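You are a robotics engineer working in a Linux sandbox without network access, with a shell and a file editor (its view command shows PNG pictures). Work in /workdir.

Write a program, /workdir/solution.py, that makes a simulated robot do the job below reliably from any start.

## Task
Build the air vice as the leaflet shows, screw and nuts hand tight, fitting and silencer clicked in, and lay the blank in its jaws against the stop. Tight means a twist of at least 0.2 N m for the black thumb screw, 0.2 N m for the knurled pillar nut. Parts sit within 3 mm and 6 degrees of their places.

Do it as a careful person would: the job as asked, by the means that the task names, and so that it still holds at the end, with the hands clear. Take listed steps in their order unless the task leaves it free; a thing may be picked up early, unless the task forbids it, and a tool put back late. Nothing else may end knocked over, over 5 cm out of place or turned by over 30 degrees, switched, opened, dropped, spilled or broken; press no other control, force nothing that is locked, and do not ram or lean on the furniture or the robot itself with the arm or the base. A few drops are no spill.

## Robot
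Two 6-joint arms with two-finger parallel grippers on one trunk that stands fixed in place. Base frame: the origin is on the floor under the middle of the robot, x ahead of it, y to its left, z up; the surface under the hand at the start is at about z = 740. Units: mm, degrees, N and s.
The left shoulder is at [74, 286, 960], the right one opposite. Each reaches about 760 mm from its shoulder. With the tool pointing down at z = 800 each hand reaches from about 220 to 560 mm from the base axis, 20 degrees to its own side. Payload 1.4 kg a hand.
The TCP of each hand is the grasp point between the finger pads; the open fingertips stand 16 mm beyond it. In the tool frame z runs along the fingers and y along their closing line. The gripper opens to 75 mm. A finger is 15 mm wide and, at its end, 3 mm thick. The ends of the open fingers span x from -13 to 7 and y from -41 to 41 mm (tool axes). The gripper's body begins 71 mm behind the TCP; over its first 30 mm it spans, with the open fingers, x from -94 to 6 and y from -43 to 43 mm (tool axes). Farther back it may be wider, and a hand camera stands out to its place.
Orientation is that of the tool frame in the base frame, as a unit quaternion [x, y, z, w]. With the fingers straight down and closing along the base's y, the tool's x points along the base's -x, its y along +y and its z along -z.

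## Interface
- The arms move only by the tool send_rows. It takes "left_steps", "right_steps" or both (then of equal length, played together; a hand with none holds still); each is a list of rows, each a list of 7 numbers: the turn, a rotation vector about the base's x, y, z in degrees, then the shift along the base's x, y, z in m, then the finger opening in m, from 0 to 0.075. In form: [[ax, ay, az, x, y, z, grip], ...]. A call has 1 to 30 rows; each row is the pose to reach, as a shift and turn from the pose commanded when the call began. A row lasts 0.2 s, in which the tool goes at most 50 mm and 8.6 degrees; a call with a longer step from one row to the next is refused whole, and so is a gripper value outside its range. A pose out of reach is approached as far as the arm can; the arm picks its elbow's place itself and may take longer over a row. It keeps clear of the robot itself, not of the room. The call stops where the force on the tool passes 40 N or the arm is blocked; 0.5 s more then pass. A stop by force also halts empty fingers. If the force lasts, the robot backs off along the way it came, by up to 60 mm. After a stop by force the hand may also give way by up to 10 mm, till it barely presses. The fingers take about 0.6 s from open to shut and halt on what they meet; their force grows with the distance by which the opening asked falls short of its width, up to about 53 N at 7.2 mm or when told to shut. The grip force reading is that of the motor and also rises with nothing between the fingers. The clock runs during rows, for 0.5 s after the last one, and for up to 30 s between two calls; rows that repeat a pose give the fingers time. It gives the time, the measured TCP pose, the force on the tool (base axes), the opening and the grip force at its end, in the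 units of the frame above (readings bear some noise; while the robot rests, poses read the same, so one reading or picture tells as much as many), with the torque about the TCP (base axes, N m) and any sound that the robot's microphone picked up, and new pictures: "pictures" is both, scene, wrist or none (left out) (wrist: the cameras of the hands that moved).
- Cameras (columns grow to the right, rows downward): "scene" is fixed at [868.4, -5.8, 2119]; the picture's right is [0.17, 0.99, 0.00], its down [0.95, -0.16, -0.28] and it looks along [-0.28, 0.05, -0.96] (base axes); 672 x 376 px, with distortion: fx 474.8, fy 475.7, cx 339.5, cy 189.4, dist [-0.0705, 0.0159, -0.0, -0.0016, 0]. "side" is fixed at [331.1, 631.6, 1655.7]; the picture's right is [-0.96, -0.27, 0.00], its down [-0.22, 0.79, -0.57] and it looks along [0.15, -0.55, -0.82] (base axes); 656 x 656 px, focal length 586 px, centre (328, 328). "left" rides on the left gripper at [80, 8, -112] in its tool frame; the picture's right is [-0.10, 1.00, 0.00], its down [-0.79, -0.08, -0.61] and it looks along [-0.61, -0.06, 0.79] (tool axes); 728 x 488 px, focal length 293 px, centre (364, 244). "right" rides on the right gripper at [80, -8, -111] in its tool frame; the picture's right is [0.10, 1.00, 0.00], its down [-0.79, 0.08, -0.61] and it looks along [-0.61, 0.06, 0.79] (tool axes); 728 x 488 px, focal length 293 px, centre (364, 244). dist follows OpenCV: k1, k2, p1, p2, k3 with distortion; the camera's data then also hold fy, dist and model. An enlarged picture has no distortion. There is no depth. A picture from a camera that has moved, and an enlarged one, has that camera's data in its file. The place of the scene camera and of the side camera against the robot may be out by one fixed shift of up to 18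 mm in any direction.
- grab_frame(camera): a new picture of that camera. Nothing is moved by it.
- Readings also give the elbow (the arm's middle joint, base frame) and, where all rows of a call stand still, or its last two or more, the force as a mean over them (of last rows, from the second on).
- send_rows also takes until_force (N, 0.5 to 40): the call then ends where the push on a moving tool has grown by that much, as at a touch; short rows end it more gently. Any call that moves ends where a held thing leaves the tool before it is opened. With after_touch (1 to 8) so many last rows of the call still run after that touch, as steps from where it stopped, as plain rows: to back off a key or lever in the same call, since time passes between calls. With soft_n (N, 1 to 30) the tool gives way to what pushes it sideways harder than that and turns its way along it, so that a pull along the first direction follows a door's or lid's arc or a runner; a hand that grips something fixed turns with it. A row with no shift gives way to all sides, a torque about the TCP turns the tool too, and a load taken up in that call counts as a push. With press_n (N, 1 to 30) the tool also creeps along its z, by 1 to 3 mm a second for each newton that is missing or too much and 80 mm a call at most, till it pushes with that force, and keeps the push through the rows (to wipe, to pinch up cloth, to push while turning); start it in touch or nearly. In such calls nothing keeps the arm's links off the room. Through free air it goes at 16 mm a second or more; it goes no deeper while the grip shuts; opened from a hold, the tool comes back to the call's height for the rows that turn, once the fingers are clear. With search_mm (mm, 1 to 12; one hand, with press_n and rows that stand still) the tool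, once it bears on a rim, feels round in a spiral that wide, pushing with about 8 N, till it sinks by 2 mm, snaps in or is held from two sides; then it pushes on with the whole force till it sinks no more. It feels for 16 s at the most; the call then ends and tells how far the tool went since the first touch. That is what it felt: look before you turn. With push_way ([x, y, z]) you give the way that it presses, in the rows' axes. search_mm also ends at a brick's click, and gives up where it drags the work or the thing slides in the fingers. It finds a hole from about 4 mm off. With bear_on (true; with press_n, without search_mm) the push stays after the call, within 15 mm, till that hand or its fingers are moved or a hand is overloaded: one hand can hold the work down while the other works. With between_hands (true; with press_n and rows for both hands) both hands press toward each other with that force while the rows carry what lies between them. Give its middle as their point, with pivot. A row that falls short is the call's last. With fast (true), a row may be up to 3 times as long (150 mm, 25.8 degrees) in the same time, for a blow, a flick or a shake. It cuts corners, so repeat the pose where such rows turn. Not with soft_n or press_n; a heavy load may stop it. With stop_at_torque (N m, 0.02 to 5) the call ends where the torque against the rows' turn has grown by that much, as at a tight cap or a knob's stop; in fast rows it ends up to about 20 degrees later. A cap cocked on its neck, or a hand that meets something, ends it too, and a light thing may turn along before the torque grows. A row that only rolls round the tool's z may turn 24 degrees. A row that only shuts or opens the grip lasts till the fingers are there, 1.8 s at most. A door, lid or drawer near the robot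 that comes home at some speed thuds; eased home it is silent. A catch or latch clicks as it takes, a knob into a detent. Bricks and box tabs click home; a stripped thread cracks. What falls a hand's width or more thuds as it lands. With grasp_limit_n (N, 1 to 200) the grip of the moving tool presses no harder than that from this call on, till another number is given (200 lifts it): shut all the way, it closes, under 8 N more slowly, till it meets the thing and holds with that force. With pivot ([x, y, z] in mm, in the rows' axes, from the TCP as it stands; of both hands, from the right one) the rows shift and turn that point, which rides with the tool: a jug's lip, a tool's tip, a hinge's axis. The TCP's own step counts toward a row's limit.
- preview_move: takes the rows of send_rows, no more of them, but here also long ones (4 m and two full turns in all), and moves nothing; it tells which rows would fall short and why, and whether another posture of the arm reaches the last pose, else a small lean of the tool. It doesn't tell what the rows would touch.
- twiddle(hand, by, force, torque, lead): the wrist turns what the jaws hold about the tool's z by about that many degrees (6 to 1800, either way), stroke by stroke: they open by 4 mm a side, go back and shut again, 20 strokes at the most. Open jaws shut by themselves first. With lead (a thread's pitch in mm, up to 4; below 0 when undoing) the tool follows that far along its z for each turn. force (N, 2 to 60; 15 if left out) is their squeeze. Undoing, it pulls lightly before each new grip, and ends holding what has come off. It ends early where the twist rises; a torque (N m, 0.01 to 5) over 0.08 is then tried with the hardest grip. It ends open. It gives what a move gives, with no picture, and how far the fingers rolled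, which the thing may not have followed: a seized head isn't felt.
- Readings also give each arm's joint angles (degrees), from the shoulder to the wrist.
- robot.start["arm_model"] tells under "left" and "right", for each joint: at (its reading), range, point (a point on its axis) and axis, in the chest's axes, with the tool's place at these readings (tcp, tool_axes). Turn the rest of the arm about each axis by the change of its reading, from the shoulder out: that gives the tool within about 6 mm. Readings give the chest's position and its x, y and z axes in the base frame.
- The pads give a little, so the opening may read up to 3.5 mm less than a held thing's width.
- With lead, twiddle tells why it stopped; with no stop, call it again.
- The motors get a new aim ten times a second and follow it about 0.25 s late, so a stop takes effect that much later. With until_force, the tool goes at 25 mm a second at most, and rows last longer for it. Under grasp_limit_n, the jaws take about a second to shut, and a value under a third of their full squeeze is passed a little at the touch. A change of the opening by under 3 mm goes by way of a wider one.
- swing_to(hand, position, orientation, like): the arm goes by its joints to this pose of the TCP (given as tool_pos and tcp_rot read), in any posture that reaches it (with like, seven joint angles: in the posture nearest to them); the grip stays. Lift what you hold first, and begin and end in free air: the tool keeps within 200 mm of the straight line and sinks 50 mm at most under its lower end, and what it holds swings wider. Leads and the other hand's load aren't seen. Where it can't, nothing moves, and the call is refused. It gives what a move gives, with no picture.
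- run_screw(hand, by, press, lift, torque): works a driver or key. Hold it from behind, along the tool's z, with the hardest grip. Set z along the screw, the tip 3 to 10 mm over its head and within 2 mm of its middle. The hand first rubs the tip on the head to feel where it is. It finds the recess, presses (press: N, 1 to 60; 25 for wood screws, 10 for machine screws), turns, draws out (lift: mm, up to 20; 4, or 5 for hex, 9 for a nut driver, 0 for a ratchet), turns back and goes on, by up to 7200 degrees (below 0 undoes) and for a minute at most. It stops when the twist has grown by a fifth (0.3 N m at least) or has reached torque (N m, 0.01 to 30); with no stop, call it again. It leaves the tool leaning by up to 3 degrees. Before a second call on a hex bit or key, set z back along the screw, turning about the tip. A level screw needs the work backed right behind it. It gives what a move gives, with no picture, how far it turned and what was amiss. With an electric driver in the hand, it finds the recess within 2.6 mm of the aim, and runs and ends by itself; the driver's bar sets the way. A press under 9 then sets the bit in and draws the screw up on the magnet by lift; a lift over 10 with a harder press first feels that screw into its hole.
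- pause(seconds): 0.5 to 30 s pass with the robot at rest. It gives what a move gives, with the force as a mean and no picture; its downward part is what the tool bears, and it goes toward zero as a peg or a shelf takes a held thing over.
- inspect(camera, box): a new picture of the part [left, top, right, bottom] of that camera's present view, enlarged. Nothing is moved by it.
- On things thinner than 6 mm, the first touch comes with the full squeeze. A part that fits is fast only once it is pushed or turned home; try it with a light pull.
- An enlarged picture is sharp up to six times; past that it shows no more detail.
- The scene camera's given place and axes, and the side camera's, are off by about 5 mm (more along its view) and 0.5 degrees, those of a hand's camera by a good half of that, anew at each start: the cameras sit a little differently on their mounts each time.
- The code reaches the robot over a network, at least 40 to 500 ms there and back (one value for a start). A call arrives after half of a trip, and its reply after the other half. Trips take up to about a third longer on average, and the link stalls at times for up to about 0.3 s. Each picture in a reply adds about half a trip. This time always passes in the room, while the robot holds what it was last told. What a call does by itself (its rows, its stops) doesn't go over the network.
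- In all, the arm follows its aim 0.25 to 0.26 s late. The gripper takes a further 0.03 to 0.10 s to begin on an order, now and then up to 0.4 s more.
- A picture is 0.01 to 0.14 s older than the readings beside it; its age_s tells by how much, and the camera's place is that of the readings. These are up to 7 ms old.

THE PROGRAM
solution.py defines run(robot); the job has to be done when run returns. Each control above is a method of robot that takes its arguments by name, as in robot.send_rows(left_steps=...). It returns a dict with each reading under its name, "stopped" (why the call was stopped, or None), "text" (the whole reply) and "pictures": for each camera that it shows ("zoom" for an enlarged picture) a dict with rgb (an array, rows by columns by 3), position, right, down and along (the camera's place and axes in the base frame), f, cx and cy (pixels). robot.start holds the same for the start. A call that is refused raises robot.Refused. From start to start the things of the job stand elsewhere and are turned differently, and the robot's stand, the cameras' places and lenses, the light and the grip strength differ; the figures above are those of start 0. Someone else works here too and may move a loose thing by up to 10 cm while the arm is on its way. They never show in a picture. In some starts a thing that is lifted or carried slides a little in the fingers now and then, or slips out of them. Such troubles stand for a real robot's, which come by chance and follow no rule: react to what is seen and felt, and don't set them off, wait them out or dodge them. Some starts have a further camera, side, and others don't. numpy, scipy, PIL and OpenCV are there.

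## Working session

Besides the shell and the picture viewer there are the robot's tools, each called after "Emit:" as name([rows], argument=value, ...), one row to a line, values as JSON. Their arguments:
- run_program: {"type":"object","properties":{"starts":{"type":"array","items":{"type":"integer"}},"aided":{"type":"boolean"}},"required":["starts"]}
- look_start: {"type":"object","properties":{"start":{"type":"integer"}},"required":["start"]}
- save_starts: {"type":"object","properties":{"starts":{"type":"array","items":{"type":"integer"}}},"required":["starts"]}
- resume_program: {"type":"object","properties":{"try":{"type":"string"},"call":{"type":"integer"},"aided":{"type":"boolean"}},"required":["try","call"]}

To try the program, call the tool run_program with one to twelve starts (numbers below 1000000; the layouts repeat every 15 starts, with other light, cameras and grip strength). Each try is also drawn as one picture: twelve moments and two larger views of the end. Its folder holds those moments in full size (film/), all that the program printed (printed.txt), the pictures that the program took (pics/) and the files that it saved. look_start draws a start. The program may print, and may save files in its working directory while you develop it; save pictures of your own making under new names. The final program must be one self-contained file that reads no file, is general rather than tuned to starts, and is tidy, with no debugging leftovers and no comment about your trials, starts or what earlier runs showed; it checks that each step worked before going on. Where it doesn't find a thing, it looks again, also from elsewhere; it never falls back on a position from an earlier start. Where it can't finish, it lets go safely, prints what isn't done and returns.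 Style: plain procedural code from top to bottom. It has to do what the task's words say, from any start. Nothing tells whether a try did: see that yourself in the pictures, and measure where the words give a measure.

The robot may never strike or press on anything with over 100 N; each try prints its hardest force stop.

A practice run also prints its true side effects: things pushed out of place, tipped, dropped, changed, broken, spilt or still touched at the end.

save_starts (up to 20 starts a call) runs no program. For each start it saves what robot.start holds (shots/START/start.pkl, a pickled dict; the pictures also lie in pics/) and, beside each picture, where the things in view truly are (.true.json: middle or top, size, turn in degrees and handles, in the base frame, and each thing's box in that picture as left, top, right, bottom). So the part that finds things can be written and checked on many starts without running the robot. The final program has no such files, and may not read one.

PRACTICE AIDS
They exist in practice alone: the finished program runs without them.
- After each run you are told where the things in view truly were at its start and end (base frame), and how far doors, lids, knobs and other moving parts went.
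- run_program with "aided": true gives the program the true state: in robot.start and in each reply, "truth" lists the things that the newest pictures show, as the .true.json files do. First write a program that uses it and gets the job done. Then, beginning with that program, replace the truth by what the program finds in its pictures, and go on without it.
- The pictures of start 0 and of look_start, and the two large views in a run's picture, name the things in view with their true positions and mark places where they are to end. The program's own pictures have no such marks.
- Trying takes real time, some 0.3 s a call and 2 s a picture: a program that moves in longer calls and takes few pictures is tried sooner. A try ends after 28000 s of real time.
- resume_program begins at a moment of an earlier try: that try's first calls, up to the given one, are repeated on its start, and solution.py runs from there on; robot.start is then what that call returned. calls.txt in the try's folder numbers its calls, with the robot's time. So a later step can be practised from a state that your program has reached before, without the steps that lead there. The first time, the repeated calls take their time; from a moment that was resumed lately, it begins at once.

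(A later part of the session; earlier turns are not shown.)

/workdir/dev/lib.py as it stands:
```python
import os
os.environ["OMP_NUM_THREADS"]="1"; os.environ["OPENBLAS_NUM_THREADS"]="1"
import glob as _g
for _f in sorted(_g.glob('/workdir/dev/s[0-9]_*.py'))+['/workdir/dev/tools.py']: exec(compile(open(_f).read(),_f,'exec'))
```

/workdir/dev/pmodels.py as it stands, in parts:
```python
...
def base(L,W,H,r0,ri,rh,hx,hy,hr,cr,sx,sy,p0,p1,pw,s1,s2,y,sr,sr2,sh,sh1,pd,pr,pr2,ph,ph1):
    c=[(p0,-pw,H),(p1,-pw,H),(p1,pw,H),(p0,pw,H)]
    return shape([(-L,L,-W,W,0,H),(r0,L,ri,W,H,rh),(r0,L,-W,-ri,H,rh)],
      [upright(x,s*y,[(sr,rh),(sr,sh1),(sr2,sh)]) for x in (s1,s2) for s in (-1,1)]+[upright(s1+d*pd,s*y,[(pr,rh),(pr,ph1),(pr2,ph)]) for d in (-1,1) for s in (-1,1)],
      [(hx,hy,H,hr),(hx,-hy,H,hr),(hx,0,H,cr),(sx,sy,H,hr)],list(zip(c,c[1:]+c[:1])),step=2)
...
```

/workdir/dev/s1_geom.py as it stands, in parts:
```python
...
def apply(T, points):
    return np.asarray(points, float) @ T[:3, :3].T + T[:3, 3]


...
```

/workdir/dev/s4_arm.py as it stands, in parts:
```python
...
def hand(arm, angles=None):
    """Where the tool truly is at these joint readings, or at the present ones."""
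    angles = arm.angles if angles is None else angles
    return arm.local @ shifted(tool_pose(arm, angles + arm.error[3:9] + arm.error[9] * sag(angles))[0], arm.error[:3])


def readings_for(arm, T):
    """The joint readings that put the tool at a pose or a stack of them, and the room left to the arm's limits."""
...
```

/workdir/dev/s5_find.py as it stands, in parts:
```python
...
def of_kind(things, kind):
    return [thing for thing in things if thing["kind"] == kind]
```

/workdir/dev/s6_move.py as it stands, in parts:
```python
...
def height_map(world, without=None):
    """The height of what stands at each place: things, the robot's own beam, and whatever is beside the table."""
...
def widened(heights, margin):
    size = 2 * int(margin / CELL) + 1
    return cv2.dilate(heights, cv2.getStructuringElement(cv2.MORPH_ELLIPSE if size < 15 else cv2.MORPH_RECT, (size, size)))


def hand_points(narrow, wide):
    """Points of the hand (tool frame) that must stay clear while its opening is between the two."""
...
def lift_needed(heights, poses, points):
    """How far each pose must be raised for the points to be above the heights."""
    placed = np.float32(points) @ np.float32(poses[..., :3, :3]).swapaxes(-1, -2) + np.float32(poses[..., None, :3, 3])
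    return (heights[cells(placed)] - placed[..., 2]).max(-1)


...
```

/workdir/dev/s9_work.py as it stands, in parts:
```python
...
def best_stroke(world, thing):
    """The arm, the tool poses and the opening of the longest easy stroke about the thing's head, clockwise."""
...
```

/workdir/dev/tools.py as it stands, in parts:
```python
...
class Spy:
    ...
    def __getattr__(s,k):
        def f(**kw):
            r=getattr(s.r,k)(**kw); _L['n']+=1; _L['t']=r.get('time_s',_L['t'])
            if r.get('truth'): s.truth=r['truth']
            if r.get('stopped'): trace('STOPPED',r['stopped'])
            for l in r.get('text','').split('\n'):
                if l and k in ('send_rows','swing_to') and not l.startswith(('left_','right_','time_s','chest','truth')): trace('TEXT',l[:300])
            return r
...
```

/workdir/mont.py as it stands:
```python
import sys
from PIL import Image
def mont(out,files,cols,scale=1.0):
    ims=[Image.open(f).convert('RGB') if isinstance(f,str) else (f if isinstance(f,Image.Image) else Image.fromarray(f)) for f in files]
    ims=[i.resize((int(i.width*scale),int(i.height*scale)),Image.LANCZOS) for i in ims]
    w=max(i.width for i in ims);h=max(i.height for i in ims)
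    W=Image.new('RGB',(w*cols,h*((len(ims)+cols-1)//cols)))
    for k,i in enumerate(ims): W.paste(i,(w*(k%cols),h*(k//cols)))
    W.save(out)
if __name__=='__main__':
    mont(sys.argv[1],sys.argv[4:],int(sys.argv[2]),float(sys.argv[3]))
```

```bash
cd /workdir; grep -v -e bearings -e "  bear" -e alight -e vice -e turned -e "  height" -e group runs/030_start12/log.txt | sed 's/  */ /g; s/\[ /[/g' | cut -c1-140 | head -120
```

```text
[355 918s 358r] CHECKPOINT STEP 9
[355 918s 360r] plan nut right pick 0.36 direct 0.82 0.61 via 1000.00 tilt 49.95 J3 88.39
[355 918s 363r] plan nut left pick 0.29 direct 0.61 0.61 via 1000.00 tilt 44.97 J3 64.18
[355 918s 366r] plan nut right pick 0.96 direct 0.82 0.61 via 1000.00 tilt 49.97 J3 86.39
[356 928s 370r] TEXT left joints allow a turn about the tool's z of: [110.0, -130.0]
[357 928s 371r] closely nut 0.78 223 [0.38 -4.15 2.1 -0.25 0.28 0.01]
[358 933s 372r] TEXT left joints allow a turn about the tool's z of: [110.0, -130.0]
[359 934s 373r] TEXT left joints allow a turn about the tool's z of: [110.0, -130.0]
[359 934s 373r] gripped 24.80 [-0.89 0.69 -0.41 -0.17 0.18 0.02]
[360 936s 375r] TEXT left joints allow a turn about the tool's z of: [110.0, -130.0]
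[360 936s 375r] site True 0.62 [643. 15. 785.] gap 9
[361 941s 378r] TEXT left joints allow a turn about the tool's z of: [120.0, -110.0]
[364 941s 381r] held nut 0.88 244 [0.71 -0.09 -1.46 -0.05 -0.28 0.09]
[365 945s 383r] TEXT left joints allow a turn about the tool's z of: [120.0, -110.0]
[365 945s 383r] peck 0 [-0.36 0.76 4.21] early 0
[366 947s 385r] TEXT left joints allow a turn about the tool's z of: [120.0, -110.0]
[367 948s 386r] TEXT left joints allow a turn about the tool's z of: [120.0, -110.0]
[368 950s 387r] TEXT left joints allow a turn about the tool's z of: [120.0, -110.0]
[371 950s 389r] HOME? nut 0.79 215 [0.84 1.21 -0.28 -0.21 0.34 0.02]
[371 950s 389r] stroke left 80 tilt 55.00 38.00 7.22
[372 956s 391r] TEXT left joints allow a turn about the tool's z of: [120.0, -110.0]
[374 959s 394r] TEXT left joints allow a turn about the tool's z of: [120.0, -110.0]
[375 962s 397r] TEXT left joints allow a turn about the tool's z of: [90.0, -150.0]
[376 966s 401r] TEXT left joints allow a turn about the tool's z of: [90.0, -150.0]
[377 969s 406r] TEXT left joints allow a turn about the tool's z of: [90.0, -150.0]
[378 973s 410r] TEXT left joints allow a turn about the tool's z of: [90.0, -150.0]
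[379 976s 414r] TEXT left joints allow a turn about the tool's z of: [90.0, -150.0]
[380 980s 417r] TEXT left joints allow a turn about the tool's z of: [90.0, -150.0]
[381 983s 421r] TEXT left joints allow a turn about the tool's z of: [90.0, -150.0]
[382 987s 427r] TEXT left joints allow a turn about the tool's z of: [90.0, -150.0]
[383 990s 431r] TEXT left joints allow a turn about the tool's z of: [90.0, -150.0]
[384 994s 435r] TEXT left joints allow a turn about the tool's z of: [90.0, -150.0]
[385 997s 439r] TEXT left joints allow a turn about the tool's z of: [90.0, -150.0]
[386 1001s 443r] TEXT left joints allow a turn about the tool's z of: [90.0, -150.0]
[387 1004s 447r] TEXT left joints allow a turn about the tool's z of: [90.0, -150.0]
[388 1008s 452r] TEXT left joints allow a turn about the tool's z of: [90.0, -150.0]
[389 1011s 456r] TEXT left joints allow a turn about the tool's z of: [90.0, -150.0]
[390 1015s 460r] TEXT left joints allow a turn about the tool's z of: [90.0, -150.0]
[391 1018s 464r] TEXT left joints allow a turn about the tool's z of: [90.0, -150.0]
[392 1022s 468r] TEXT left joints allow a turn about the tool's z of: [90.0, -150.0]
[393 1025s 472r] TEXT left joints allow a turn about the tool's z of: [90.0, -150.0]
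[394 1029s 477r] TEXT left joints allow a turn about the tool's z of: [90.0, -150.0]
[395 1032s 481r] TEXT left joints allow a turn about the tool's z of: [90.0, -150.0]
[396 1036s 486r] TEXT left joints allow a turn about the tool's z of: [90.0, -150.0]
[397 1039s 491r] TEXT left joints allow a turn about the tool's z of: [90.0, -150.0]
[398 1043s 497r] TEXT left joints allow a turn about the tool's z of: [90.0, -150.0]
[399 1046s 502r] TEXT left joints allow a turn about the tool's z of: [90.0, -150.0]
[400 1050s 508r] TEXT left joints allow a turn about the tool's z of: [90.0, -150.0]
[401 1053s 513r] TEXT left joints allow a turn about the tool's z of: [160.0, -80.0]
[402 1056s 520r] TEXT left joints allow a turn about the tool's z of: [90.0, -150.0]
[402 1056s 520r] tight? False 16 -0.28 25.10 [-0.1 8.6 -2.3] 0.11 [-7.4 3.3 2.9]
[403 1059s 523r] TEXT left joints allow a turn about the tool's z of: [160.0, -80.0]
[404 1062s 530r] TEXT left joints allow a turn about the tool's z of: [90.0, -150.0]
[404 1062s 530r] tight? False 16 -0.56 24.40 [-0.1 8.5 -2.9] 0.17 [-15.4 4.9 2. ]
[405 1065s 535r] TEXT left joints allow a turn about the tool's z of: [160.0, -80.0]
[406 1070s 543r] TEXT left joints allow a turn about the tool's z of: [90.0, -150.0]
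[406 1070s 543r] tight? False 16 -0.83 24.80 [-0.6 9.5 -3.1] 0.18 [-14.1 5.4 2.1]
[407 1072s 547r] TEXT left joints allow a turn about the tool's z of: [160.0, -80.0]
[408 1078s 557r] TEXT left joints allow a turn about the tool's z of: [90.0, -150.0]
[408 1078s 557r] tight? False 16 -1.11 24.80 [-0.4 9.5 -3.5] 0.32 [-15.8 5.2 2.7]
[409 1080s 560r] TEXT left joints allow a turn about the tool's z of: [160.0, -80.0]
[410 1082s 563r] STOPPED stopped in row 6 (left hand): the torque grew by the amount asked; the commanded pose is now the measured one
[410 1082s 563r] TEXT left joints allow a turn about the tool's z of: [140.0, -90.0]
[410 1082s 563r] TEXT stopped in row 6 (left hand): the torque grew by the amount asked; the commanded pose is now the measured one
[410 1082s 563r] tight? True 3 -1.39 24.40 [1.9 12.7 -0.8] -0.39 [-8.6 6.8 -0.9]
[411 1084s 565r] TEXT left joints allow a turn about the tool's z of: [140.0, -90.0]
[412 1086s 566r] TEXT left joints allow a turn about the tool's z of: [140.0, -90.0]
[415 1086s 568r] HOME? nut 0.37 175 [-0.27 0.42 0.28 -1.43 -1.62 0. ]
[415 1086s 569r] HOME? nut 0.64 178 [-10.82 1.66 0.73 -0.13 -0.98 6.35]
[415 1086s 572r] plan nut right pick 0.58 direct 11.48 8.85 via 1000.00 tilt 64.95 J3 125.87
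[415 1086s 574r] plan nut right pick 1.18 direct 11.48 8.85 via 1000.00 tilt 65.12 J3 138.23
[415 1086s 576r] plan nut left pick 0.30 direct 0.60 0.60 via 1000.00 tilt 45.17 J3 62.04
[416 1098s 580r] TEXT left joints allow a turn about the tool's z of: [130.0, -100.0]
[417 1098s 581r] closely nut 0.83 207 [1.95 4.35 -1.61 0.89 -0.15 -0. ]
[418 1103s 583r] TEXT left joints allow a turn about the tool's z of: [130.0, -100.0]
[419 1104s 584r] TEXT left joints allow a turn about the tool's z of: [130.0, -100.0]
[419 1104s 584r] gripped 24.80 [4.15 -1.5 1.12 -0.47 0.54 -0.37]
[420 1106s 587r] TEXT left joints allow a turn about the tool's z of: [130.0, -100.0]
[420 1106s 587r] site True 0.58 [643. 15. 785.] gap 9
[421 1111s 594r] TEXT left joints allow a turn about the tool's z of: [120.0, -110.0]
[424 1111s 597r] held nut 0.82 189 [-0.82 -0.17 0.63 0.17 -1.61 -0.18]
[425 1115s 603r] TEXT left joints allow a turn about the tool's z of: [120.0, -110.0]
[425 1115s 603r] peck 0 [-1.79 9.68 -6.24] early 0
[426 1117s 606r] TEXT left joints allow a turn about the tool's z of: [120.0, -110.0]
[427 1119s 607r] TEXT left joints allow a turn about the tool's z of: [120.0, -110.0]
[430 1119s 610r] HOME? nut 0.20 210 [2.97 -0.73 -0.32 -2.96 -2.28 0.01]
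[430 1119s 610r] HOME? nut 0.78 202 [-11. 2.4 -7.57 0.36 -0.34 -1.52]
[430 1119s 612r] plan nut right pick 0.58 direct 14.47 13.12 via 1000.00 tilt 64.95 J3 125.87
[430 1119s 614r] plan nut right pick 1.18 direct 14.47 13.12 via 1000.00 tilt 65.12 J3 138.23
[430 1119s 616r] plan nut left pick 0.30 direct 0.61 0.61 via 1000.00 tilt 45.45 J3 63.05
[431 1131s 621r] TEXT left joints allow a turn about the tool's z of: [130.0, -110.0]
[432 1131s 622r] closely nut 0.80 235 [-1.14 3.62 -1.08 0.2 0.23 -0.02]
[433 1135s 624r] TEXT left joints allow a turn about the tool's z of: [130.0, -110.0]
[434 1137s 626r] TEXT left joints allow a turn about the tool's z of: [130.0, -110.0]
[434 1137s 626r] gripped 24.80 [-3.14 -2.35 -2.94 0.27 0.15 0.89]
[435 1138s 629r] TEXT left joints allow a turn about the tool's z of: [130.0, -110.0]
[435 1138s 629r] site True 0.63 [643. 15. 785.] gap 9
[436 1143s 636r] TEXT left joints allow a turn about the tool's z of: [120.0, -120.0]
[439 1143s 639r] held nut 0.91 199 [-2.22 -0.39 1.4 0.03 -2.7 -0.04]
[440 1148s 645r] TEXT left joints allow a turn about the tool's z of: [120.0, -120.0]
[440 1148s 645r] peck 0 [-6.59 7.65 -6.14] early 0
[441 1149s 647r] TEXT left joints allow a turn about the tool's z of: [120.0, -120.0]
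[442 1151s 647r] TEXT left joints allow a turn about the tool's z of: [120.0, -120.0]
[445 1151s 650r] HOME? nut 0.16 223 [-0.52 1.2 -0.95 -1.38 2.44 0.01]
[445 1151s 650r] HOME? nut 0.65 207 [-11.03 -0.51 -9.24 0.88 -0.28 -10.23]
[445 1151s 653r] plan nut right pick 0.00 direct 2000.00 7.83 via 12.26 tilt 0.05 J3 62.43
[445 1151s 656r] plan nut left pick 1.03 direct 7.83 7.83 via 1000.00 tilt 55.12 J3 64.30
[445 1151s 657r] plan nut left pick 0.30 direct 0.61 0.61 via 1000.00 tilt 45.90 J3 62.71
[446 1164s 661r] TEXT left joints allow a turn about the tool's z of: [140.0, -100.0]
[447 1164s 662r] closely nut 0.77 243 [-1.66 4.19 -0.56 0.31 0.75 -2.89]
[448 1168s 663r] TEXT left joints allow a turn about the tool's z of: [130.0, -100.0]
[448 1168s 663r] TROUBLE the fingers have landed on something beside the nut
[449 1172s 665r] TEXT left joints allow a turn about the tool's z of: [120.0, -120.0]
[460 1173s 675r] plan nut right pick 0.00 direct 2000.00 2.87 via 7.23 tilt 0.08 J3 62.34
[460 1173s 678r] plan nut left pick 1.14 direct 2.87 2.87 via 1000.00 tilt 50.07 J3 56.06
[460 1173s 680r] plan nut left pick 0.29 direct 0.61 0.61 via 1000.00 tilt 45.09 J3 63.93
[461 1186s 683r] TEXT left joints allow a turn about the tool's z of: [120.0, -120.0]
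[462 1191s 686r] TEXT left joints allow a turn about the tool's z of: [130.0, -100.0]
[463 1191s 687r] closely nut 0.87 186 [1.18 0.19 1.29 -0.04 0.01 -0.04]
[464 1196s 688r] TEXT left joints allow a turn about the tool's z of: [130.0, -100.0]
```

```bash
cd /workdir; sed -i "s/('left_','right_',/('left','right','stopped',/" dev/tools.py; cat > dev/G <<'E'
#!/bin/bash
# G run from to [extra grep -v patterns]: log between two calls
d=/workdir/runs/$1; a=$2; b=$3; shift 3; v="-e TEXT.left -e TEXT.right -e TEXT.stopped"; for p in "$@"; do v="$v -e $p"; done
awk -v a=$a -v b=$b '{n=substr($1,2)+0} n>=a&&n<=b' $d/log.txt | grep -v $v | sed -E 's/  */ /g; s/\[ /[/g; s/^\[([0-9]+) [0-9]+s [0-9]+r\]/\1/; s/ \]/]/g' | cut -c1-${W:-130}
E
chmod +x dev/G; dev/G 030_start12 368 425 plan; python3 mont.py v/m.png 3 0.8 runs/030_start12/o/0371* runs/030_start12/o/0415* runs/030_start12/o/0424*  runs/030_start12/o/0430*_home.jpg
```

```text
370 vice 0.90 151 [0.02 -0.04 0. -0. -0. -0.01]
371 bearings left 0.94 791 [-1.42 0.3 -1.63 0.41 0.07 -0.16] [16.57 0.66 -1.04 -0.33 -0.58 -0.73 2.81 -2.39 4.15 0.52]
371 HOME? nut 0.79 215 [0.84 1.21 -0.28 -0.21 0.34 0.02]
371 stroke left 80 tilt 55.00 38.00 7.22
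372 alight [-0.4 0.3 0.2] [-0. 0.1 -0.1 -0.1 -0. -0.] J3 75 True
373 bearings left 0.83 418 [-0.01 -0.53 -0.09 0.09 -0.08 -0.17] [16.49 0.52 -1.24 -0.32 -0.57 -0.78 2.86 -2.38 4.18 0.51]
374 alight [1. -0.6 1.6] [-0. 0.1 -0.1 -0.1 -0. -0.] J3 76 False
375 turned False 16 6.94 24.80 [-0.6 -1.2 6.5] 0.08 [-11.6 0.4 -0.9]
376 turned False 16 6.67 25.10 [-0.3 -2.3 9.6] 0.13 [-11. 1.8 0.7]
377 turned False 16 6.39 24.80 [0.4 -3.3 10.2] 0.08 [-12.4 1.1 1.3]
378 turned False 16 6.11 25.10 [-0. -2.6 8.9] 0.12 [-11.3 1.5 0.6]
379 turned False 16 5.83 24.80 [0. -2.6 8.4] 0.05 [-10.6 0.7 1.2]
380 turned False 16 5.56 25.10 [0.2 -3.2 9.7] 0.10 [-10.9 1.3 -0.3]
381 turned False 16 5.28 24.80 [-0.2 -2.3 6.6] 0.13 [-8.1 1.2 -0.2]
382 turned False 16 5.00 24.80 [-6. 18.5 -5.5] 0.17 [-13.9 5.5 1.9]
383 turned False 16 4.72 24.80 [-1. 9.2 4.1] 0.14 [-12.8 3.8 2.8]
384 turned False 16 4.44 25.40 [-0.6 8.3 3.1] 0.13 [-12.3 2.7 2.5]
385 turned False 16 4.17 24.80 [-1.2 9.4 1.9] 0.14 [-12.9 3.7 2.2]
386 turned False 16 3.89 25.10 [-0.7 8.2 2.2] 0.11 [-13. 4.6 2.3]
387 turned False 16 3.61 24.80 [-0.9 9.2 1.6] 0.11 [-12.4 4.2 1.5]
388 turned False 16 3.33 24.80 [0.1 7. 2.1] 0.15 [-11.1 2.9 1.2]
389 turned False 16 3.06 25.10 [-0.9 9.4 2.6] 0.13 [-13. 4.2 1.2]
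390 turned False 16 2.78 24.80 [-1.4 9.4 0.9] 0.11 [-12. 4. 1.]
391 turned False 16 2.50 25.40 [-0.9 8.5 0.9] 0.14 [-12.8 3.7 2.5]
392 turned False 16 2.22 24.80 [-0.6 8.9 1.4] 0.17 [-12.3 4.1 2.8]
393 turned False 16 1.94 24.80 [-1.6 10.2 -6.8] 0.18 [-12.2 4.1 1.]
394 turned False 16 1.67 25.10 [-0.8 8.5 0.4] 0.15 [-12.3 3.3 1.5]
395 turned False 16 1.39 24.80 [-1.2 8.8 -0.5] 0.13 [-12. 2.6 1.4]
396 turned False 16 1.11 25.40 [-0.6 8.5 -1.1] 0.12 [-11.7 4.1 1.8]
397 turned False 16 0.83 24.80 [-0.4 8.5 -1.2] 0.10 [-12. 3.4 1.9]
398 turned False 16 0.56 25.10 [0. 6.8 -0.1] 0.15 [-10.4 3.4 1.5]
399 turned False 16 0.28 25.10 [-1.3 9.3 -2.1] 0.14 [-12.2 3.5 1.7]
400 turned False 16 0.00 24.80 [-1.1 8.8 -2.4] 0.12 [-11.7 3.7 1.7]
402 tight? False 16 -0.28 25.10 [-0.1 8.6 -2.3] 0.11 [-7.4 3.3 2.9]
404 tight? False 16 -0.56 24.40 [-0.1 8.5 -2.9] 0.17 [-15.4 4.9 2.]
406 tight? False 16 -0.83 24.80 [-0.6 9.5 -3.1] 0.18 [-14.1 5.4 2.1]
408 tight? False 16 -1.11 24.80 [-0.4 9.5 -3.5] 0.32 [-15.8 5.2 2.7]
410 STOPPED stopped in row 6 (left hand): the torque grew by the amount asked; the commanded pose is now the measured one
410 tight? True 3 -1.39 24.40 [1.9 12.7 -0.8] -0.39 [-8.6 6.8 -0.9]
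414 vice 0.13 163 [5.05 0.33 0. 0. -0. 0.22]
415 bearings left 0.21 593 [-0.72 0.65 -2.29 -0.24 0.2 0.1] [16.49 0.52 -1.24 -0.32 -0.57 -0.78 2.86 -2.38 4.18 0.51]
415 HOME? nut 0.37 175 [-0.27 0.42 0.28 -1.43 -1.62 0.]
415 HOME? nut 0.64 178 [-10.82 1.66 0.73 -0.13 -0.98 6.35]
416 alight [2.5 -1.6 2.6] [0.1 -0.1 1. -0.3 1.5 1.] J3 57 True
417 closely nut 0.83 207 [1.95 4.35 -1.61 0.89 -0.15 -0.]
418 alight [-3.1 -2.6 -3.4] [0.1 -0.1 1. -0.3 1.5 1.] J3 61 False
419 gripped 24.80 [4.15 -1.5 1.12 -0.47 0.54 -0.37]
420 site True 0.58 [643. 15. 785.] gap 9
421 alight [-1.1 9.7 -21.9] [0. -0.9 -0.1 0.8 3.4 2.8] J3 59 True
423 vice 0.16 155 [-1.95 -4.63 -0. 0. 0. 1.3]
424 bearings left 0.19 699 [0.12 1.44 -1.53 -0.29 0.02 0.29] [16.49 0.52 -1.24 -0.32 -0.57 -0.78 2.86 -2.38 4.18 0.51]
424 held nut 0.82 189 [-0.82 -0.17 0.63 0.17 -1.61 -0.18]
425 alight [-0.3 9.1 -9.8] [0. -0.9 -0.1 0.8 3.4 2.8] J3 57 False
425 peck 0 [-1.79 9.68 -6.24] early 0
```

View /workdir/v/m.png

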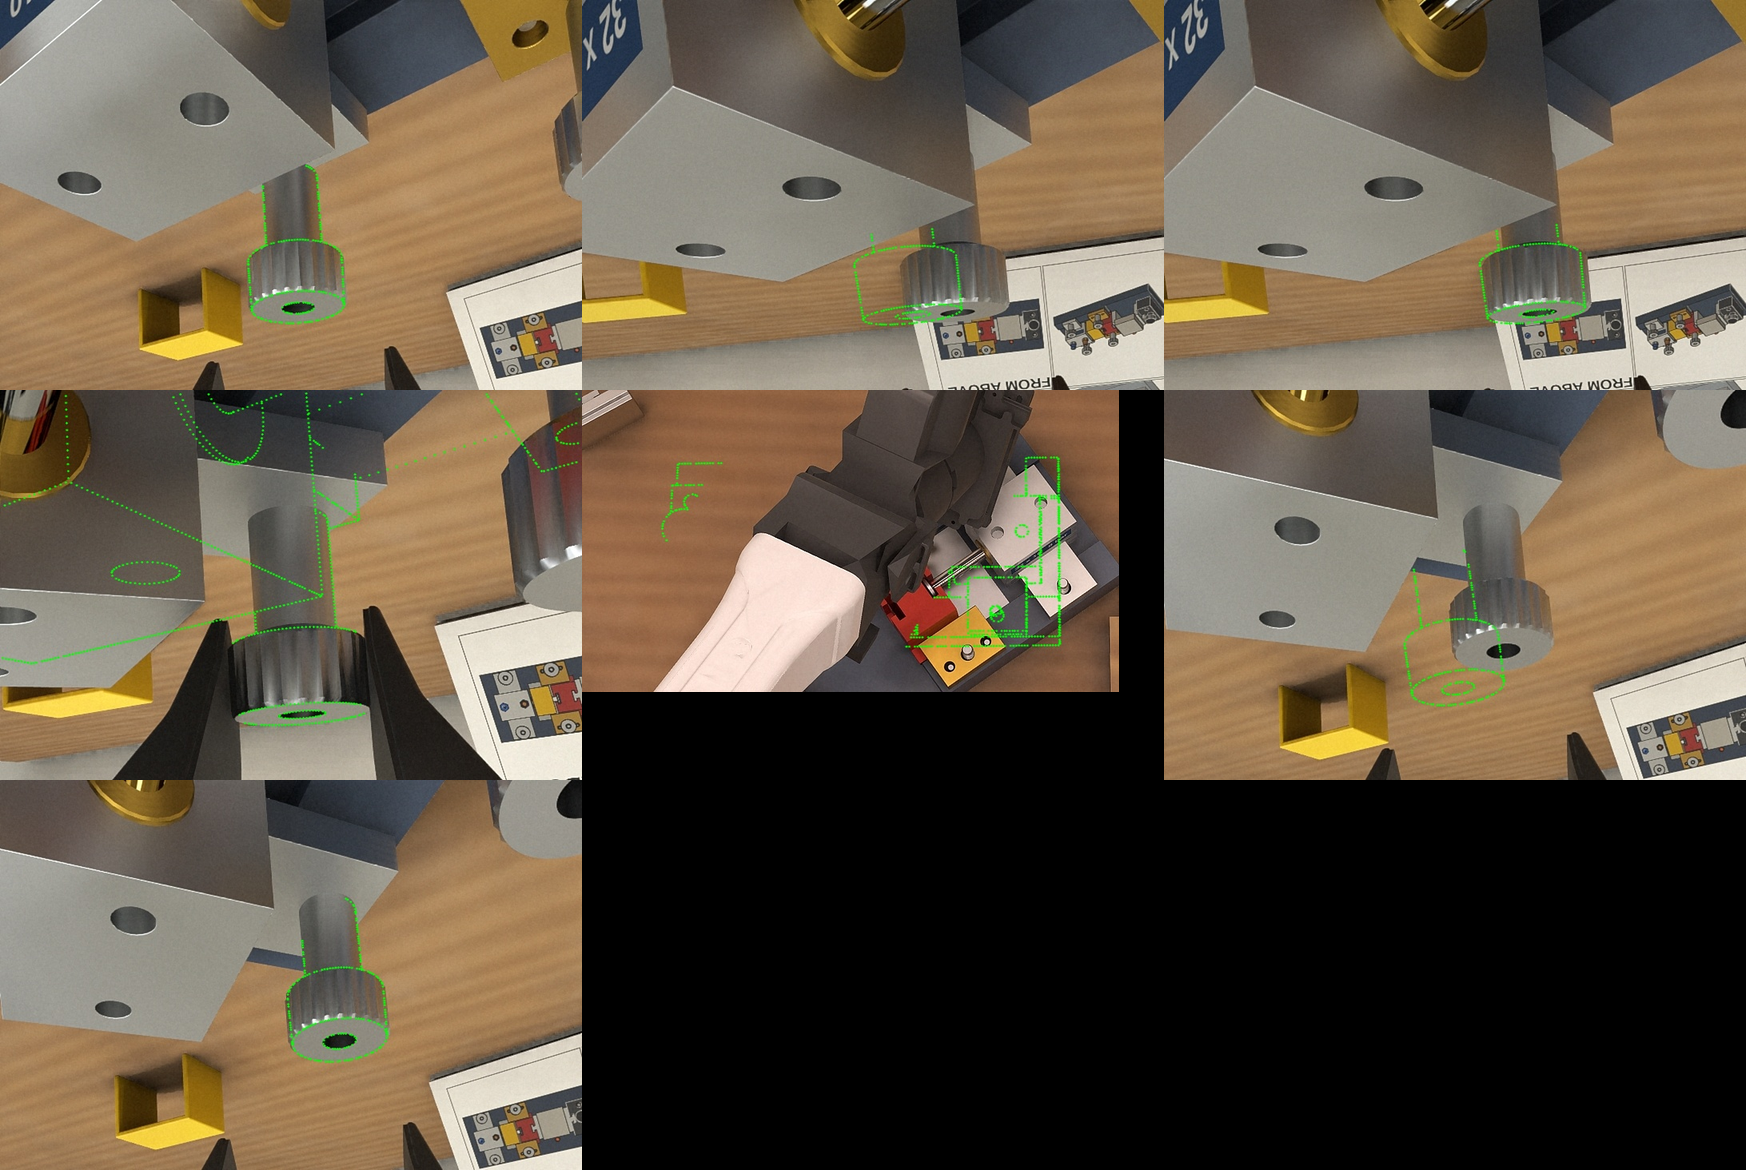

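```bash
cd /workdir; cat > /tmp/t.py <<'E'
import sys; sys.path.insert(0,'/workdir/dev')
from lib import *
w,_=pickle.load(open('/workdir/runs/030_start12/ck/381.pkl','rb'))
nut=[t for t in of_kind(w.things,'nut') if t.get('home')][-1]; nut['T'][2,3]=777.7
arm,poses,o=best_stroke(w,nut); H=height_map(w,nut)
for T in poses[::2]:
    c=apply(T,(87,8,-118)); print(apply(inv(w.base['T']),c).round(),[round(float(lift_needed(widened(H,m),T,hand_points(25,38)))) for m in (0,5,10,20)],readings_for(arm,T)[0].round())
for n in range(379,385):
    w2,_=pickle.load(open(f'/workdir/runs/030_start12/ck/{n}.pkl','rb')); a=w2.arms[0]; print(n,apply(inv(w.base['T'])@hand(a),(87,8,-118)).round(),a.angles.round(1))
E
python3 /tmp/t.py;  W=100 dev/G 030_start12 426 2000 plan bearings bear alight turned height vice closely gripped site held peck STOPPED tight | awk '{k=$2$3$4$5$6$7; if(k!=p)print; p=k}' | grep -v "group rack" | head -90
```

```text
[122. -96.  69.] [-16, -9, -7, 2] [-34.  65.  54.  14. -35. -37.]
[ 95. -99.  69.] [-16, -16, -7, -3] [-33.  61.  65.   2. -27. -28.]
[ 69. -97.  69.] [-16, -16, -8, -3] [-31.  58.  72.  -5. -18. -19.]
[ 43. -90.  69.] [-16, -9, -8, 2] [-29.  56.  75.  -9.  -8. -12.]
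[ 19. -79.  69.] [-9, -9, -3, 2] [-27.  56.  77. -11.   2.  -5.]
[ -3. -65.  69.] [-9, -8, -3, 6] [-24.  56.  76. -10.  12.   2.]
[-22. -46.  69.] [-9, -3, 2, 6] [-22.  57.  72.  -6.  21.  10.]
[-37. -25.  69.] [-9, -3, 2, 6] [-20.  60.  66.   1.  31.  18.]
[-49.  -1.  69.] [-9, -3, 6, 6] [-19.  64.  56.  11.  39.  27.]
379 [-47.   2.  74.] [-18.7  63.5  56.8  10.9  40.3  28.1]
380 [-47.   3.  76.] [-18.8  63.6  56.2  11.5  40.3  28.2]
381 [-48.   2.  74.] [-18.7  64.1  55.6  12.2  40.2  28.1]
382 [-67.  -8.  71.] [-17.6  63.7  56.8  15.9  38.5  29.5]
383 [-58.  -1.  76.] [-18.   63.8  55.6  14.6  39.5  29. ]
384 [-57.  -1.  74.] [-18.   63.9  55.9  13.9  39.5  28.7]
430 HOME? nut 0.20 210 [2.97 -0.73 -0.32 -2.96 -2.28 0.01]
430 HOME? nut 0.78 202 [-11. 2.4 -7.57 0.36 -0.34 -1.52]
445 HOME? nut 0.16 223 [-0.52 1.2 -0.95 -1.38 2.44 0.01]
445 HOME? nut 0.65 207 [-11.03 -0.51 -9.24 0.88 -0.28 -10.23]
448 TROUBLE the fingers have landed on something beside the nut
460 group base 0.15 [1.13 -7.79 -0. 0. 0. 0.47]
460 group base 0.27 [-34.22 -30.22 0. 0. -0. 24.58]
476 HOME? nut 0.19 234 [-1.01 -1.06 3.59 0.38 -0.25 0.01]
476 HOME? nut 0.80 205 [-11.08 -7.37 -7.75 0.24 -0.35 -4.5]
479 TROUBLE the fingers have landed on something beside the nut
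491 group base 0.15 [4.21 -4.37 0. 0. -0. -0.66]
491 group base 0.24 [-37.25 -26.72 -0. 0. 0. 23.78]
495 TROUBLE the fingers have landed on something beside the nut
507 group base 0.16 [-0.5 -7. 0. -0. -0. -0.47]
507 group base 0.26 [-39.14 -27.16 0. -0. 0. 24.34]
523 HOME? nut 0.21 223 [0.39 0.03 -0.87 4.12 1.5 0.03]
523 HOME? nut 0.73 204 [-11.09 -7.17 -8.22 0.55 -0.17 -6.9]
523 CHECKPOINT STEP 10
551 group base 0.18 [8.83 -2.48 -0. 0. -0. 0.7]
551 group base 0.30 [-37.99 -30.35 -0. 0. 0. 25.14]
593 TROUBLE the nut does not go into its place
610 group base 0.15 [-1.61 -6.76 0. -0. 0. -0.09]
610 group base 0.24 [-37.2 -26.4 -0. -0. 0. 24.18]
610 gone nut 0.15 [460. 210. 759.]
636 group base 0.16 [-2.34 -6.63 -0. -0. 0. -0.16]
636 group base 0.30 [-41.76 -31.44 0. 0. -0. 25.98]
636 gone nut 0.59 [464. 248. 756.]
678 TROUBLE the nut does not go into its place
695 group base 0.15 [-2.01 -8.4 0. -0. -0. 0.34]
695 group base 0.32 [-47.02 -34.45 0. -0. -0. 26.8]
695 gone nut 0.50 [468. 233. 758.]
695 gone nut 0.30 [460. 160. 759.]
698 TROUBLE the nut is not where it was
710 group base 0.16 [-1.84 -6.53 -0. -0. 0. -0.11]
710 group base 0.27 [-48.92 -24.73 0. -0. -0. 25.01]
710 gone nut 0.41 [511. 188. 760.]
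710 gone nut 0.54 [470. 238. 755.]
713 TROUBLE the nut is not where it was
725 group base 0.17 [0.92 -3.35 0. -0. 0. 0.91]
725 group base 0.26 [-48.94 -24.86 0. -0. -0. 26.02]
728 TROUBLE the nut is not where it was
740 group base 0.16 [1.82 -3.57 0. -0. -0. 0.16]
740 group base 0.26 [-37.42 -26.6 -0. 0. 0. 25.17]
743 TROUBLE the nut is not where it was
743 CHECKPOINT STEP 11
745 TROUBLE the nut is not where it was
757 group base 0.15 [-3.26 -7.42 0. -0. -0. 0.67]
757 group base 0.28 [-36.29 -28.94 0. 0. 0. 24.94]
760 TROUBLE the nut is not where it was
772 group base 0.17 [-0.16 -4. 0. 0. 0. 0.8]
772 group base 0.27 [-35.95 -29.28 -0. 0. 0. 24.91]
772 gone nut 0.59 [470. 238. 756.]
775 TROUBLE the nut is not where it was
787 group base 0.15 [-3.17 -6.97 0. -0. 0. 0.5]
787 group base 0.24 [-48.69 -24.56 0. 0. -0. 24.88]
790 TROUBLE the nut is not where it was
802 group base 0.17 [1. -3.43 0. -0. 0. 0.55]
802 group base 0.28 [-36.51 -29.48 -0. 0. 0. 24.62]
802 gone nut 0.58 [465. 252. 741.]
805 TROUBLE the nut is not where it was
817 group base 0.16 [-1.94 -6.6 -0. -0. 0. -0.6]
817 group base 0.24 [-33.04 -27.21 -0. 0. 0. 24.23]
820 TROUBLE the nut is not where it was
832 group base 0.15 [-3.78 -9.27 0. -0. -0. 1.]
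832 group base 0.27 [-35.69 -29.3 0. 0. 0. 25.18]
835 TROUBLE the nut is not where it was
847 group base 0.15 [-2.04 -6.69 0. -0. 0. 0.46]
847 group base 0.23 [-34.97 -25.51 -0. 0. -0. 23.91]
850 TROUBLE the nut is not where it was
850 CHECKPOINT STEP 12
876 group base 0.16 [-4.51 -4.92 -0. -0. -0. -0.15]
876 group base 0.27 [-38.7 -27.75 -0. -0. 0. 24.48]
904 group base 0.15 [-1.81 -6.59 0. -0. 0. -0.2]
904 group base 0.27 [-41.47 -26.71 -0. 0. 0. 24.26]
932 group base 0.15 [-2.44 -6.96 -0. -0. 0. 0.09]
932 group base 0.29 [-36.89 -29.97 0. 0. 0. 24.48]
960 group base 0.16 [-1.58 -6.53 0. -0. 0. -0.43]
960 group base 0.31 [-41.63 -31.04 0. 0. -0. 26.08]
988 group base 0.16 [-4.15 -7.22 0. -0. -0. 1.02]
988 group base 0.28 [-36.07 -29.03 0. 0. 0. 25.16]
1016 group base 0.17 [5.11 -6.01 0. 0. -0. -1.28]
1016 group base 0.26 [-35.81 -29.41 -0. 0. 0. 25.05]
1016 gone nut 0.50 [465. 249. 751.]
1016 gone soft 0.61 [460. 10. 768.]
1044 group base 0.16 [-3.93 -7.15 0. -0. -0. 0.8]
1044 group base 0.30 [-46.8 -34.98 -0. -0. 0. 26.21]
1054 CHECKPOINT STEP 13
1072 TROUBLE the soft is not where it was
1084 group base 0.15 [-1.94 -7.23 -0. -0. 0. -0.26]
1084 group base 0.29 [-35.63 -29.39 0. 0. 0. 25.09]
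```

```bash
cd /workdir
W=100 dev/G 030_start12 1084 2000 plan bearings bear alight turned height vice closely gripped site held peck STOPPED tight | grep -v -e "group rack" -e "group base 0.[123]" | awk '{k=$2$3$4$5$6$7; if(k!=p)print; p=k}'  | head -70
```

```text
1084 gone soft 0.33 [460. 60. 760.]
1087 TROUBLE the soft is not where it was
1114 gone nut 0.53 [470. 239. 754.]
1117 TROUBLE the soft is not where it was
1174 gone nut 0.54 [465. 250. 751.]
1177 TROUBLE the soft is not where it was
1177 CHECKPOINT STEP 14
1188 TEXT stops so far: 1, the hardest at 40 N
1188 TROUBLE stopped in row 5 (right hand): the force on the tool passed its limit at 40 N (the read
1189 TEXT stops so far: 1, the hardest at 40 N
1191 TEXT stops so far: 2, the hardest at 40 N
1192 TEXT stops so far: 3, the hardest at 42 N
1192 TROUBLE stopped in row 10 (right hand): the force on the tool passed its limit at 42 N (the rea
1193 TEXT stops so far: 3, the hardest at 42 N
1209 group base 0.84 [-40. -23.12 0. 0. 0. 29.21]
1209 gone nut 0.52 [635. 30. 795.]
1209 gone nut 0.23 [502. 205. 761.]
1209 gone soft 0.15 [450. 51. 760.]
1209 gone guard 0.15 [460. 130. 758.]
1210 TEXT stops so far: 3, the hardest at 42 N
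1212 TROUBLE the guard is not where it was
1213 TEXT stops so far: 3, the hardest at 42 N
1224 group base 0.84 [-0.03 0. 0. 0. 0. 0.01]
1224 gone nut 0.50 [467. 236. 758.]
1225 TEXT stops so far: 3, the hardest at 42 N
1266 TROUBLE the guard does not go into its place
1267 TEXT stops so far: 3, the hardest at 42 N
1283 group base 0.87 [-0.05 0.32 0. 0. 0. -0.06]
1283 gone nut 0.57 [470. 239. 754.]
1283 gone guard 0.53 [560. 310. 758.]
1284 TEXT stops so far: 3, the hardest at 42 N
1331 HOME? guard 0.90 217 [-1.73 -1.81 0.02 -0.11 1.01 0.04]
1332 TEXT stops so far: 3, the hardest at 42 N
1347 HOME? guard 0.90 216 [-2.2 -1.52 0.18 -0.12 1.16 -0.12]
1348 TEXT stops so far: 3, the hardest at 42 N
1366 HOME? guard 0.89 217 [-0.56 0.65 0.22 -0.18 1.18 -0.01]
1366 CHECKPOINT STEP 15
1367 TEXT stops so far: 3, the hardest at 42 N
1403 TROUBLE the silencer does not go into its place
1404 TEXT stops so far: 3, the hardest at 42 N
1420 group base 0.85 [0.11 -0.04 0. 0. 0. -0.09]
1420 gone silencer 0.19 [470. -460. 756.]
1421 TEXT stops so far: 3, the hardest at 42 N
1433 click 6 0.01 [-3.4 -2. 5.1] False
1434 TEXT stops so far: 3, the hardest at 42 N
1434 click 12 0.77 [4. 1.9 12.1] False
1435 TEXT stops so far: 4, the hardest at 42 N
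1435 TROUBLE stopped in row 4 (right hand): the arm was blocked (hand on something outside); the com
1436 TEXT stops so far: 4, the hardest at 42 N
1453 group base 0.84 [0.04 0.2 0. 0. 0. -0.01]
1454 TEXT stops so far: 4, the hardest at 42 N
1477 TEXT heard: snap
1477 TEXT stops so far: 4, the hardest at 42 N
1478 click 6 0.19 [9.2 -4.6 7.6] False
1479 TEXT stops so far: 4, the hardest at 42 N
1479 click 12 -0.09 [6.5 -4.2 12.5] False
1480 TEXT stops so far: 4, the hardest at 42 N
1480 click 18 -1.02 [5.3 -2.5 17.1] False
1481 TEXT heard: pop
1481 TEXT stops so far: 5, the hardest at 42 N
1481 TROUBLE stopped in row 5 (left hand): the arm was blocked (hand on something outside); the comm
1482 TEXT stops so far: 5, the hardest at 42 N
1526 group base 0.85 [-0.01 0.03 0. 0. 0. 0.]
1526 gone silencer 0.42 [461. -87. 773.]
1527 TEXT stops so far: 5, the hardest at 42 N
1543 click 6 0.67 [6.7 -4.6 6.3] False
1544 TEXT stops so far: 5, the hardest at 42 N
1544 click 12 -1.49 [1.3 -0.7 9.2] False
1545 TEXT stops so far: 6, the hardest at 42 N
1545 TROUBLE stopped in row 4 (left hand): the arm was blocked (hand on something outside); the comm
```

```bash
cd /workdir; sed -i 's/-e TEXT.stopped/-e TEXT.stop/' dev/G; sed -i "s/'right','stopped',/'right','stop',/" dev/tools.py; W=90 dev/G 030_start12 1224 1266 bearings alight vice group | head -32; echo ...;  W=90 dev/G 030_start12 1366 1482 bearings vice group STOPPED alight | awk '$1<1385||$1>1400'; grep heard runs/030_start12/log.txt
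```

```text
1224 gone nut 0.50 [467. 236. 758.]
1224 plan guard left pick 0.13 direct 1.54 1.54 via 1000.00 tilt 29.66 J3 114.35
1227 closely guard 0.54 401 [0.17 -2.91 1.11 -1.21 -0.47 -0.27]
1229 gripped 50.20 [-0.45 -0.37 0.43 0.06 0.09 -0.01]
1230 site True 1.54 [572. 47. 762.] gap 6.50
1234 held guard 0.61 455 [-1.89 -0.14 -1.47 0.43 -3.07 0.31]
1234 held guard 0.60 451 [-1.74 -0.15 -1.39 0.45 -3.88 0.38]
1235 peck 0 [4.21 3.54 26.31] early 2.77
1236 bear 1 0.00 [4.3 -1.7 4.6] [-6.5 2.6 1.]
1236 height 24.31 of 13.23
1237 peck 1 [5.25 3.48 26.58] early 2.77
1238 bear 1 0.00 [4.5 -2.5 3.3] [-8.3 4.1 0.6]
1238 height 24.27 of 13.23
1239 peck 2 [5.84 1.98 26.67] early 2.77
1240 bear 1 0.00 [3.2 -2.4 3.2] [-7.1 2. 1.1]
1240 height 24.43 of 13.23
1241 peck 3 [5.11 1.33 26.28] early 2.77
1242 bear 1 0.00 [3.1 -2.7 4.4] [-3.9 1. 1.5]
1242 height 24.60 of 13.23
1246 held guard 0.55 459 [-0.36 0.06 -0.95 -0.03 2.35 -0.38]
1246 held guard 0.54 458 [0.37 0.08 0.58 -0.28 5.63 -0.27]
1247 peck 4 [2.26 0.64 25.77] early 4.24
1248 bear 1 0.00 [1.7 -1.5 3.1] [-1.7 0.1 2.8]
1248 height 23.15 of 11.76
1249 peck 5 [2.62 1.36 25.76] early 4.24
1250 bear 1 0.00 [1.1 -0.6 2.4] [-2.3 0.8 1.2]
1250 height 22.42 of 11.76
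1251 peck 6 [2.6 0.92 25.94] early 4.24
1252 bear 1 0.00 [1.7 -2.6 3.8] [-0.3 0.4 2.]
1252 height 22.83 of 11.76
1253 peck 7 [3.31 0.14 25.65] early 4.24
1254 bear 1 0.00 [1.5 -1.2 2.7] [-4.3 1.2 1.5]
...
1366 HOME? guard 0.89 217 [-0.56 0.65 0.22 -0.18 1.18 -0.01]
1366 CHECKPOINT STEP 15
1366 plan silencer right pick 0.83 direct 4.94 4.54 via 1000.00 tilt 39.90 J3 145.16
1371 closely silencer 0.83 145 [2.9 -0.37 -2.23 1.41 -0.04 0.01]
1373 gripped 14.20 [2.74 -0.47 0.12 -0.1 0.4 0.43]
1374 site True 5.24 [587. 19. 796.] gap 9
1378 held silencer 0.78 118 [-1.67 0.23 1.22 0.05 0.21 -0.02]
1379 peck 0 [-0.38 -0.8 7.56] early 6.84
1380 peck 1 [0.43 -1.12 7.83] early 6.84
1381 bear 1 0.00 [1. -0.6 1.4] [-4.9 -1.9 2.3]
1381 height 1.57 of 1.16
1382 peck 2 [-0.45 -2.21 7.6] early 6.84
1383 bear 1 0.00 [1.7 -0.7 1.6] [5.3 2.4 2.9]
1383 height 2.04 of 1.16
1384 peck 3 [0.47 -1.21 7.69] early 6.84
1401 peck 9 [-0.42 0.35 7.33] early 6.86
1402 peck 10 [-0.16 -2.66 7.63] early 6.86
1403 peck 11 [1.61 0.23 6.87] early 6.86
1403 TROUBLE the silencer does not go into its place
1403 site False 2.23 [470. -460. 740.] gap 9
1405 held silencer 0.79 119 [0.44 -0.06 -0.62 -0.03 0.55 0.05]
1406 peck 0 [-0.58 0.12 -1.58] early 0
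1420 gone silencer 0.19 [470. -460. 756.]
1420 plan silencer right pick 0.23 direct 4.94 4.54 via 1000.00 tilt 39.97 J3 94.30
1423 closely silencer 0.84 143 [-0.42 -0.94 -2.56 0.06 -0.07 0.]
1425 gripped 12.50 [0.39 0.35 0.13 -0.05 0.03 0.24]
1426 site True 3.15 [587. 19. 796.] gap 9
1430 held silencer 0.75 107 [-0.97 0.12 1.6 0.02 0.81 -0.02]
1431 peck 0 [1.18 -0.19 7.85] early 4.60
1432 bear 1 0.00 [1.1 1. -0.3] [-3.9 -2.4 0.5]
1432 height -0.96 of 3.40
1433 bear 6 0.00 [0.4 -0. -2.4] [-3.4 -2. 5.1]
1433 click 6 0.01 [-3.4 -2. 5.1] False
1434 bear 12 0.00 [-0.5 -1.5 -4.8] [4. 1.9 12.1]
1434 click 12 0.77 [4. 1.9 12.1] False
1435 TROUBLE stopped in row 4 (right hand): the arm was blocked (hand on something outside
1435 site False 1.84 [462. -86. 747.] gap 9
1437 held silencer 0.77 107 [0.37 0. -0.52 -0. -0.6 -0.01]
1438 peck 0 [0.97 -0.04 5.95] early 4.21
1439 bear 1 0.00 [1.1 -0.7 0.9] [-0.1 1.4 1.2]
1439 height 0.53 of 3.79
1453 plan silencer left pick 2.50 direct 4.99 4.54 via 1000.00 tilt 30.02 J3 75.14
1456 closely silencer 0.78 116 [0.71 -1.99 1.97 -0.22 0.26 0.]
1458 gripped 14.20 [-2.03 0.15 -1.49 -0.01 -0.18 -0.2]
1459 site True 1.06 [587. 19. 796.] gap 9
1463 held silencer 0.83 139 [-0.72 -0.12 0.36 0.54 -1.88 -0.3]
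1464 peck 0 [0.22 1.33 7.87] early 0.32
1465 bear 1 0.00 [1.4 -0.2 2.8] [9.6 -5.9 5.1]
1465 height 9.39 of 7.68
1466 peck 1 [-0.87 0.82 7.82] early 0.32
1467 bear 1 0.00 [0.8 -0.4 2.9] [4.6 -2.8 2.7]
1467 height 8.07 of 7.68
1468 peck 2 [0.01 -0.25 7.7] early 0.32
1469 bear 1 0.00 [0.5 -0.6 4.] [-3.2 1.3 2.9]
1469 height 7.88 of 7.68
1470 peck 3 [-0.95 1.11 7.79] early 0.32
1471 bear 1 0.00 [0.7 -0.1 3.4] [3.5 -2.9 4.2]
1471 height 8.41 of 7.68
1475 held silencer 0.82 133 [-0.08 -0.05 0.11 -0.46 0.44 0.27]
1476 peck 4 [0.6 0.38 5.81] early 0.11
1477 TEXT heard: snap
1477 bear 1 0.00 [1.1 -1.5 -2.5] [5. -2.4 1.5]
1477 height -0.59 of 7.89
1478 bear 6 0.00 [1. -1. -3.3] [9.2 -4.6 7.6]
1478 click 6 0.19 [9.2 -4.6 7.6] False
1479 bear 12 0.00 [-0.3 -0.5 -5.8] [6.5 -4.2 12.5]
1479 click 12 -0.09 [6.5 -4.2 12.5] False
1480 bear 18 0.00 [-1.6 0.2 -8.8] [5.3 -2.5 17.1]
1480 click 18 -1.02 [5.3 -2.5 17.1] False
1481 TEXT heard: pop
1481 TROUBLE stopped in row 5 (left hand): the arm was blocked (hand on something outside)
1481 site False 0.12 [462. -86. 747.] gap 9
[1477 3164s 2934r] TEXT heard: snap
[1481 3170s 2960r] TEXT heard: pop
[1596 3397s 3393r] TEXT heard: snap
[1597 3399s 3403r] TEXT heard: pop
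[1661 3522s 3693r] TEXT heard: snap
[1668 3538s 3746r] TEXT heard: pop
[1805 3819s 4087r] TEXT heard: snap
[1809 3829s 4101r] TEXT heard: pop
[1842 3883s 4149r] TEXT heard: snap
[1846 3894s 4162r] TEXT heard: pop
[1875 3939s 4199r] TEXT heard: snap
[1879 3950s 4212r] TEXT heard: pop
[1930 4043s 4287r] TEXT heard: snap
[1935 4054s 4303r] TEXT heard: pop
[1964 4100s 4343r] TEXT heard: snap
[1968 4111s 4356r] TEXT heard: pop
[1997 4157s 4395r] TEXT heard: snap
[2001 4167s 4408r] TEXT heard: pop
[2044 4244s 4473r] TEXT heard: snap
[2050 4259s 4492r] TEXT heard: pop
[2079 4305s 4530r] TEXT heard: snap
[2086 4324s 4557r] TEXT heard: pop
```

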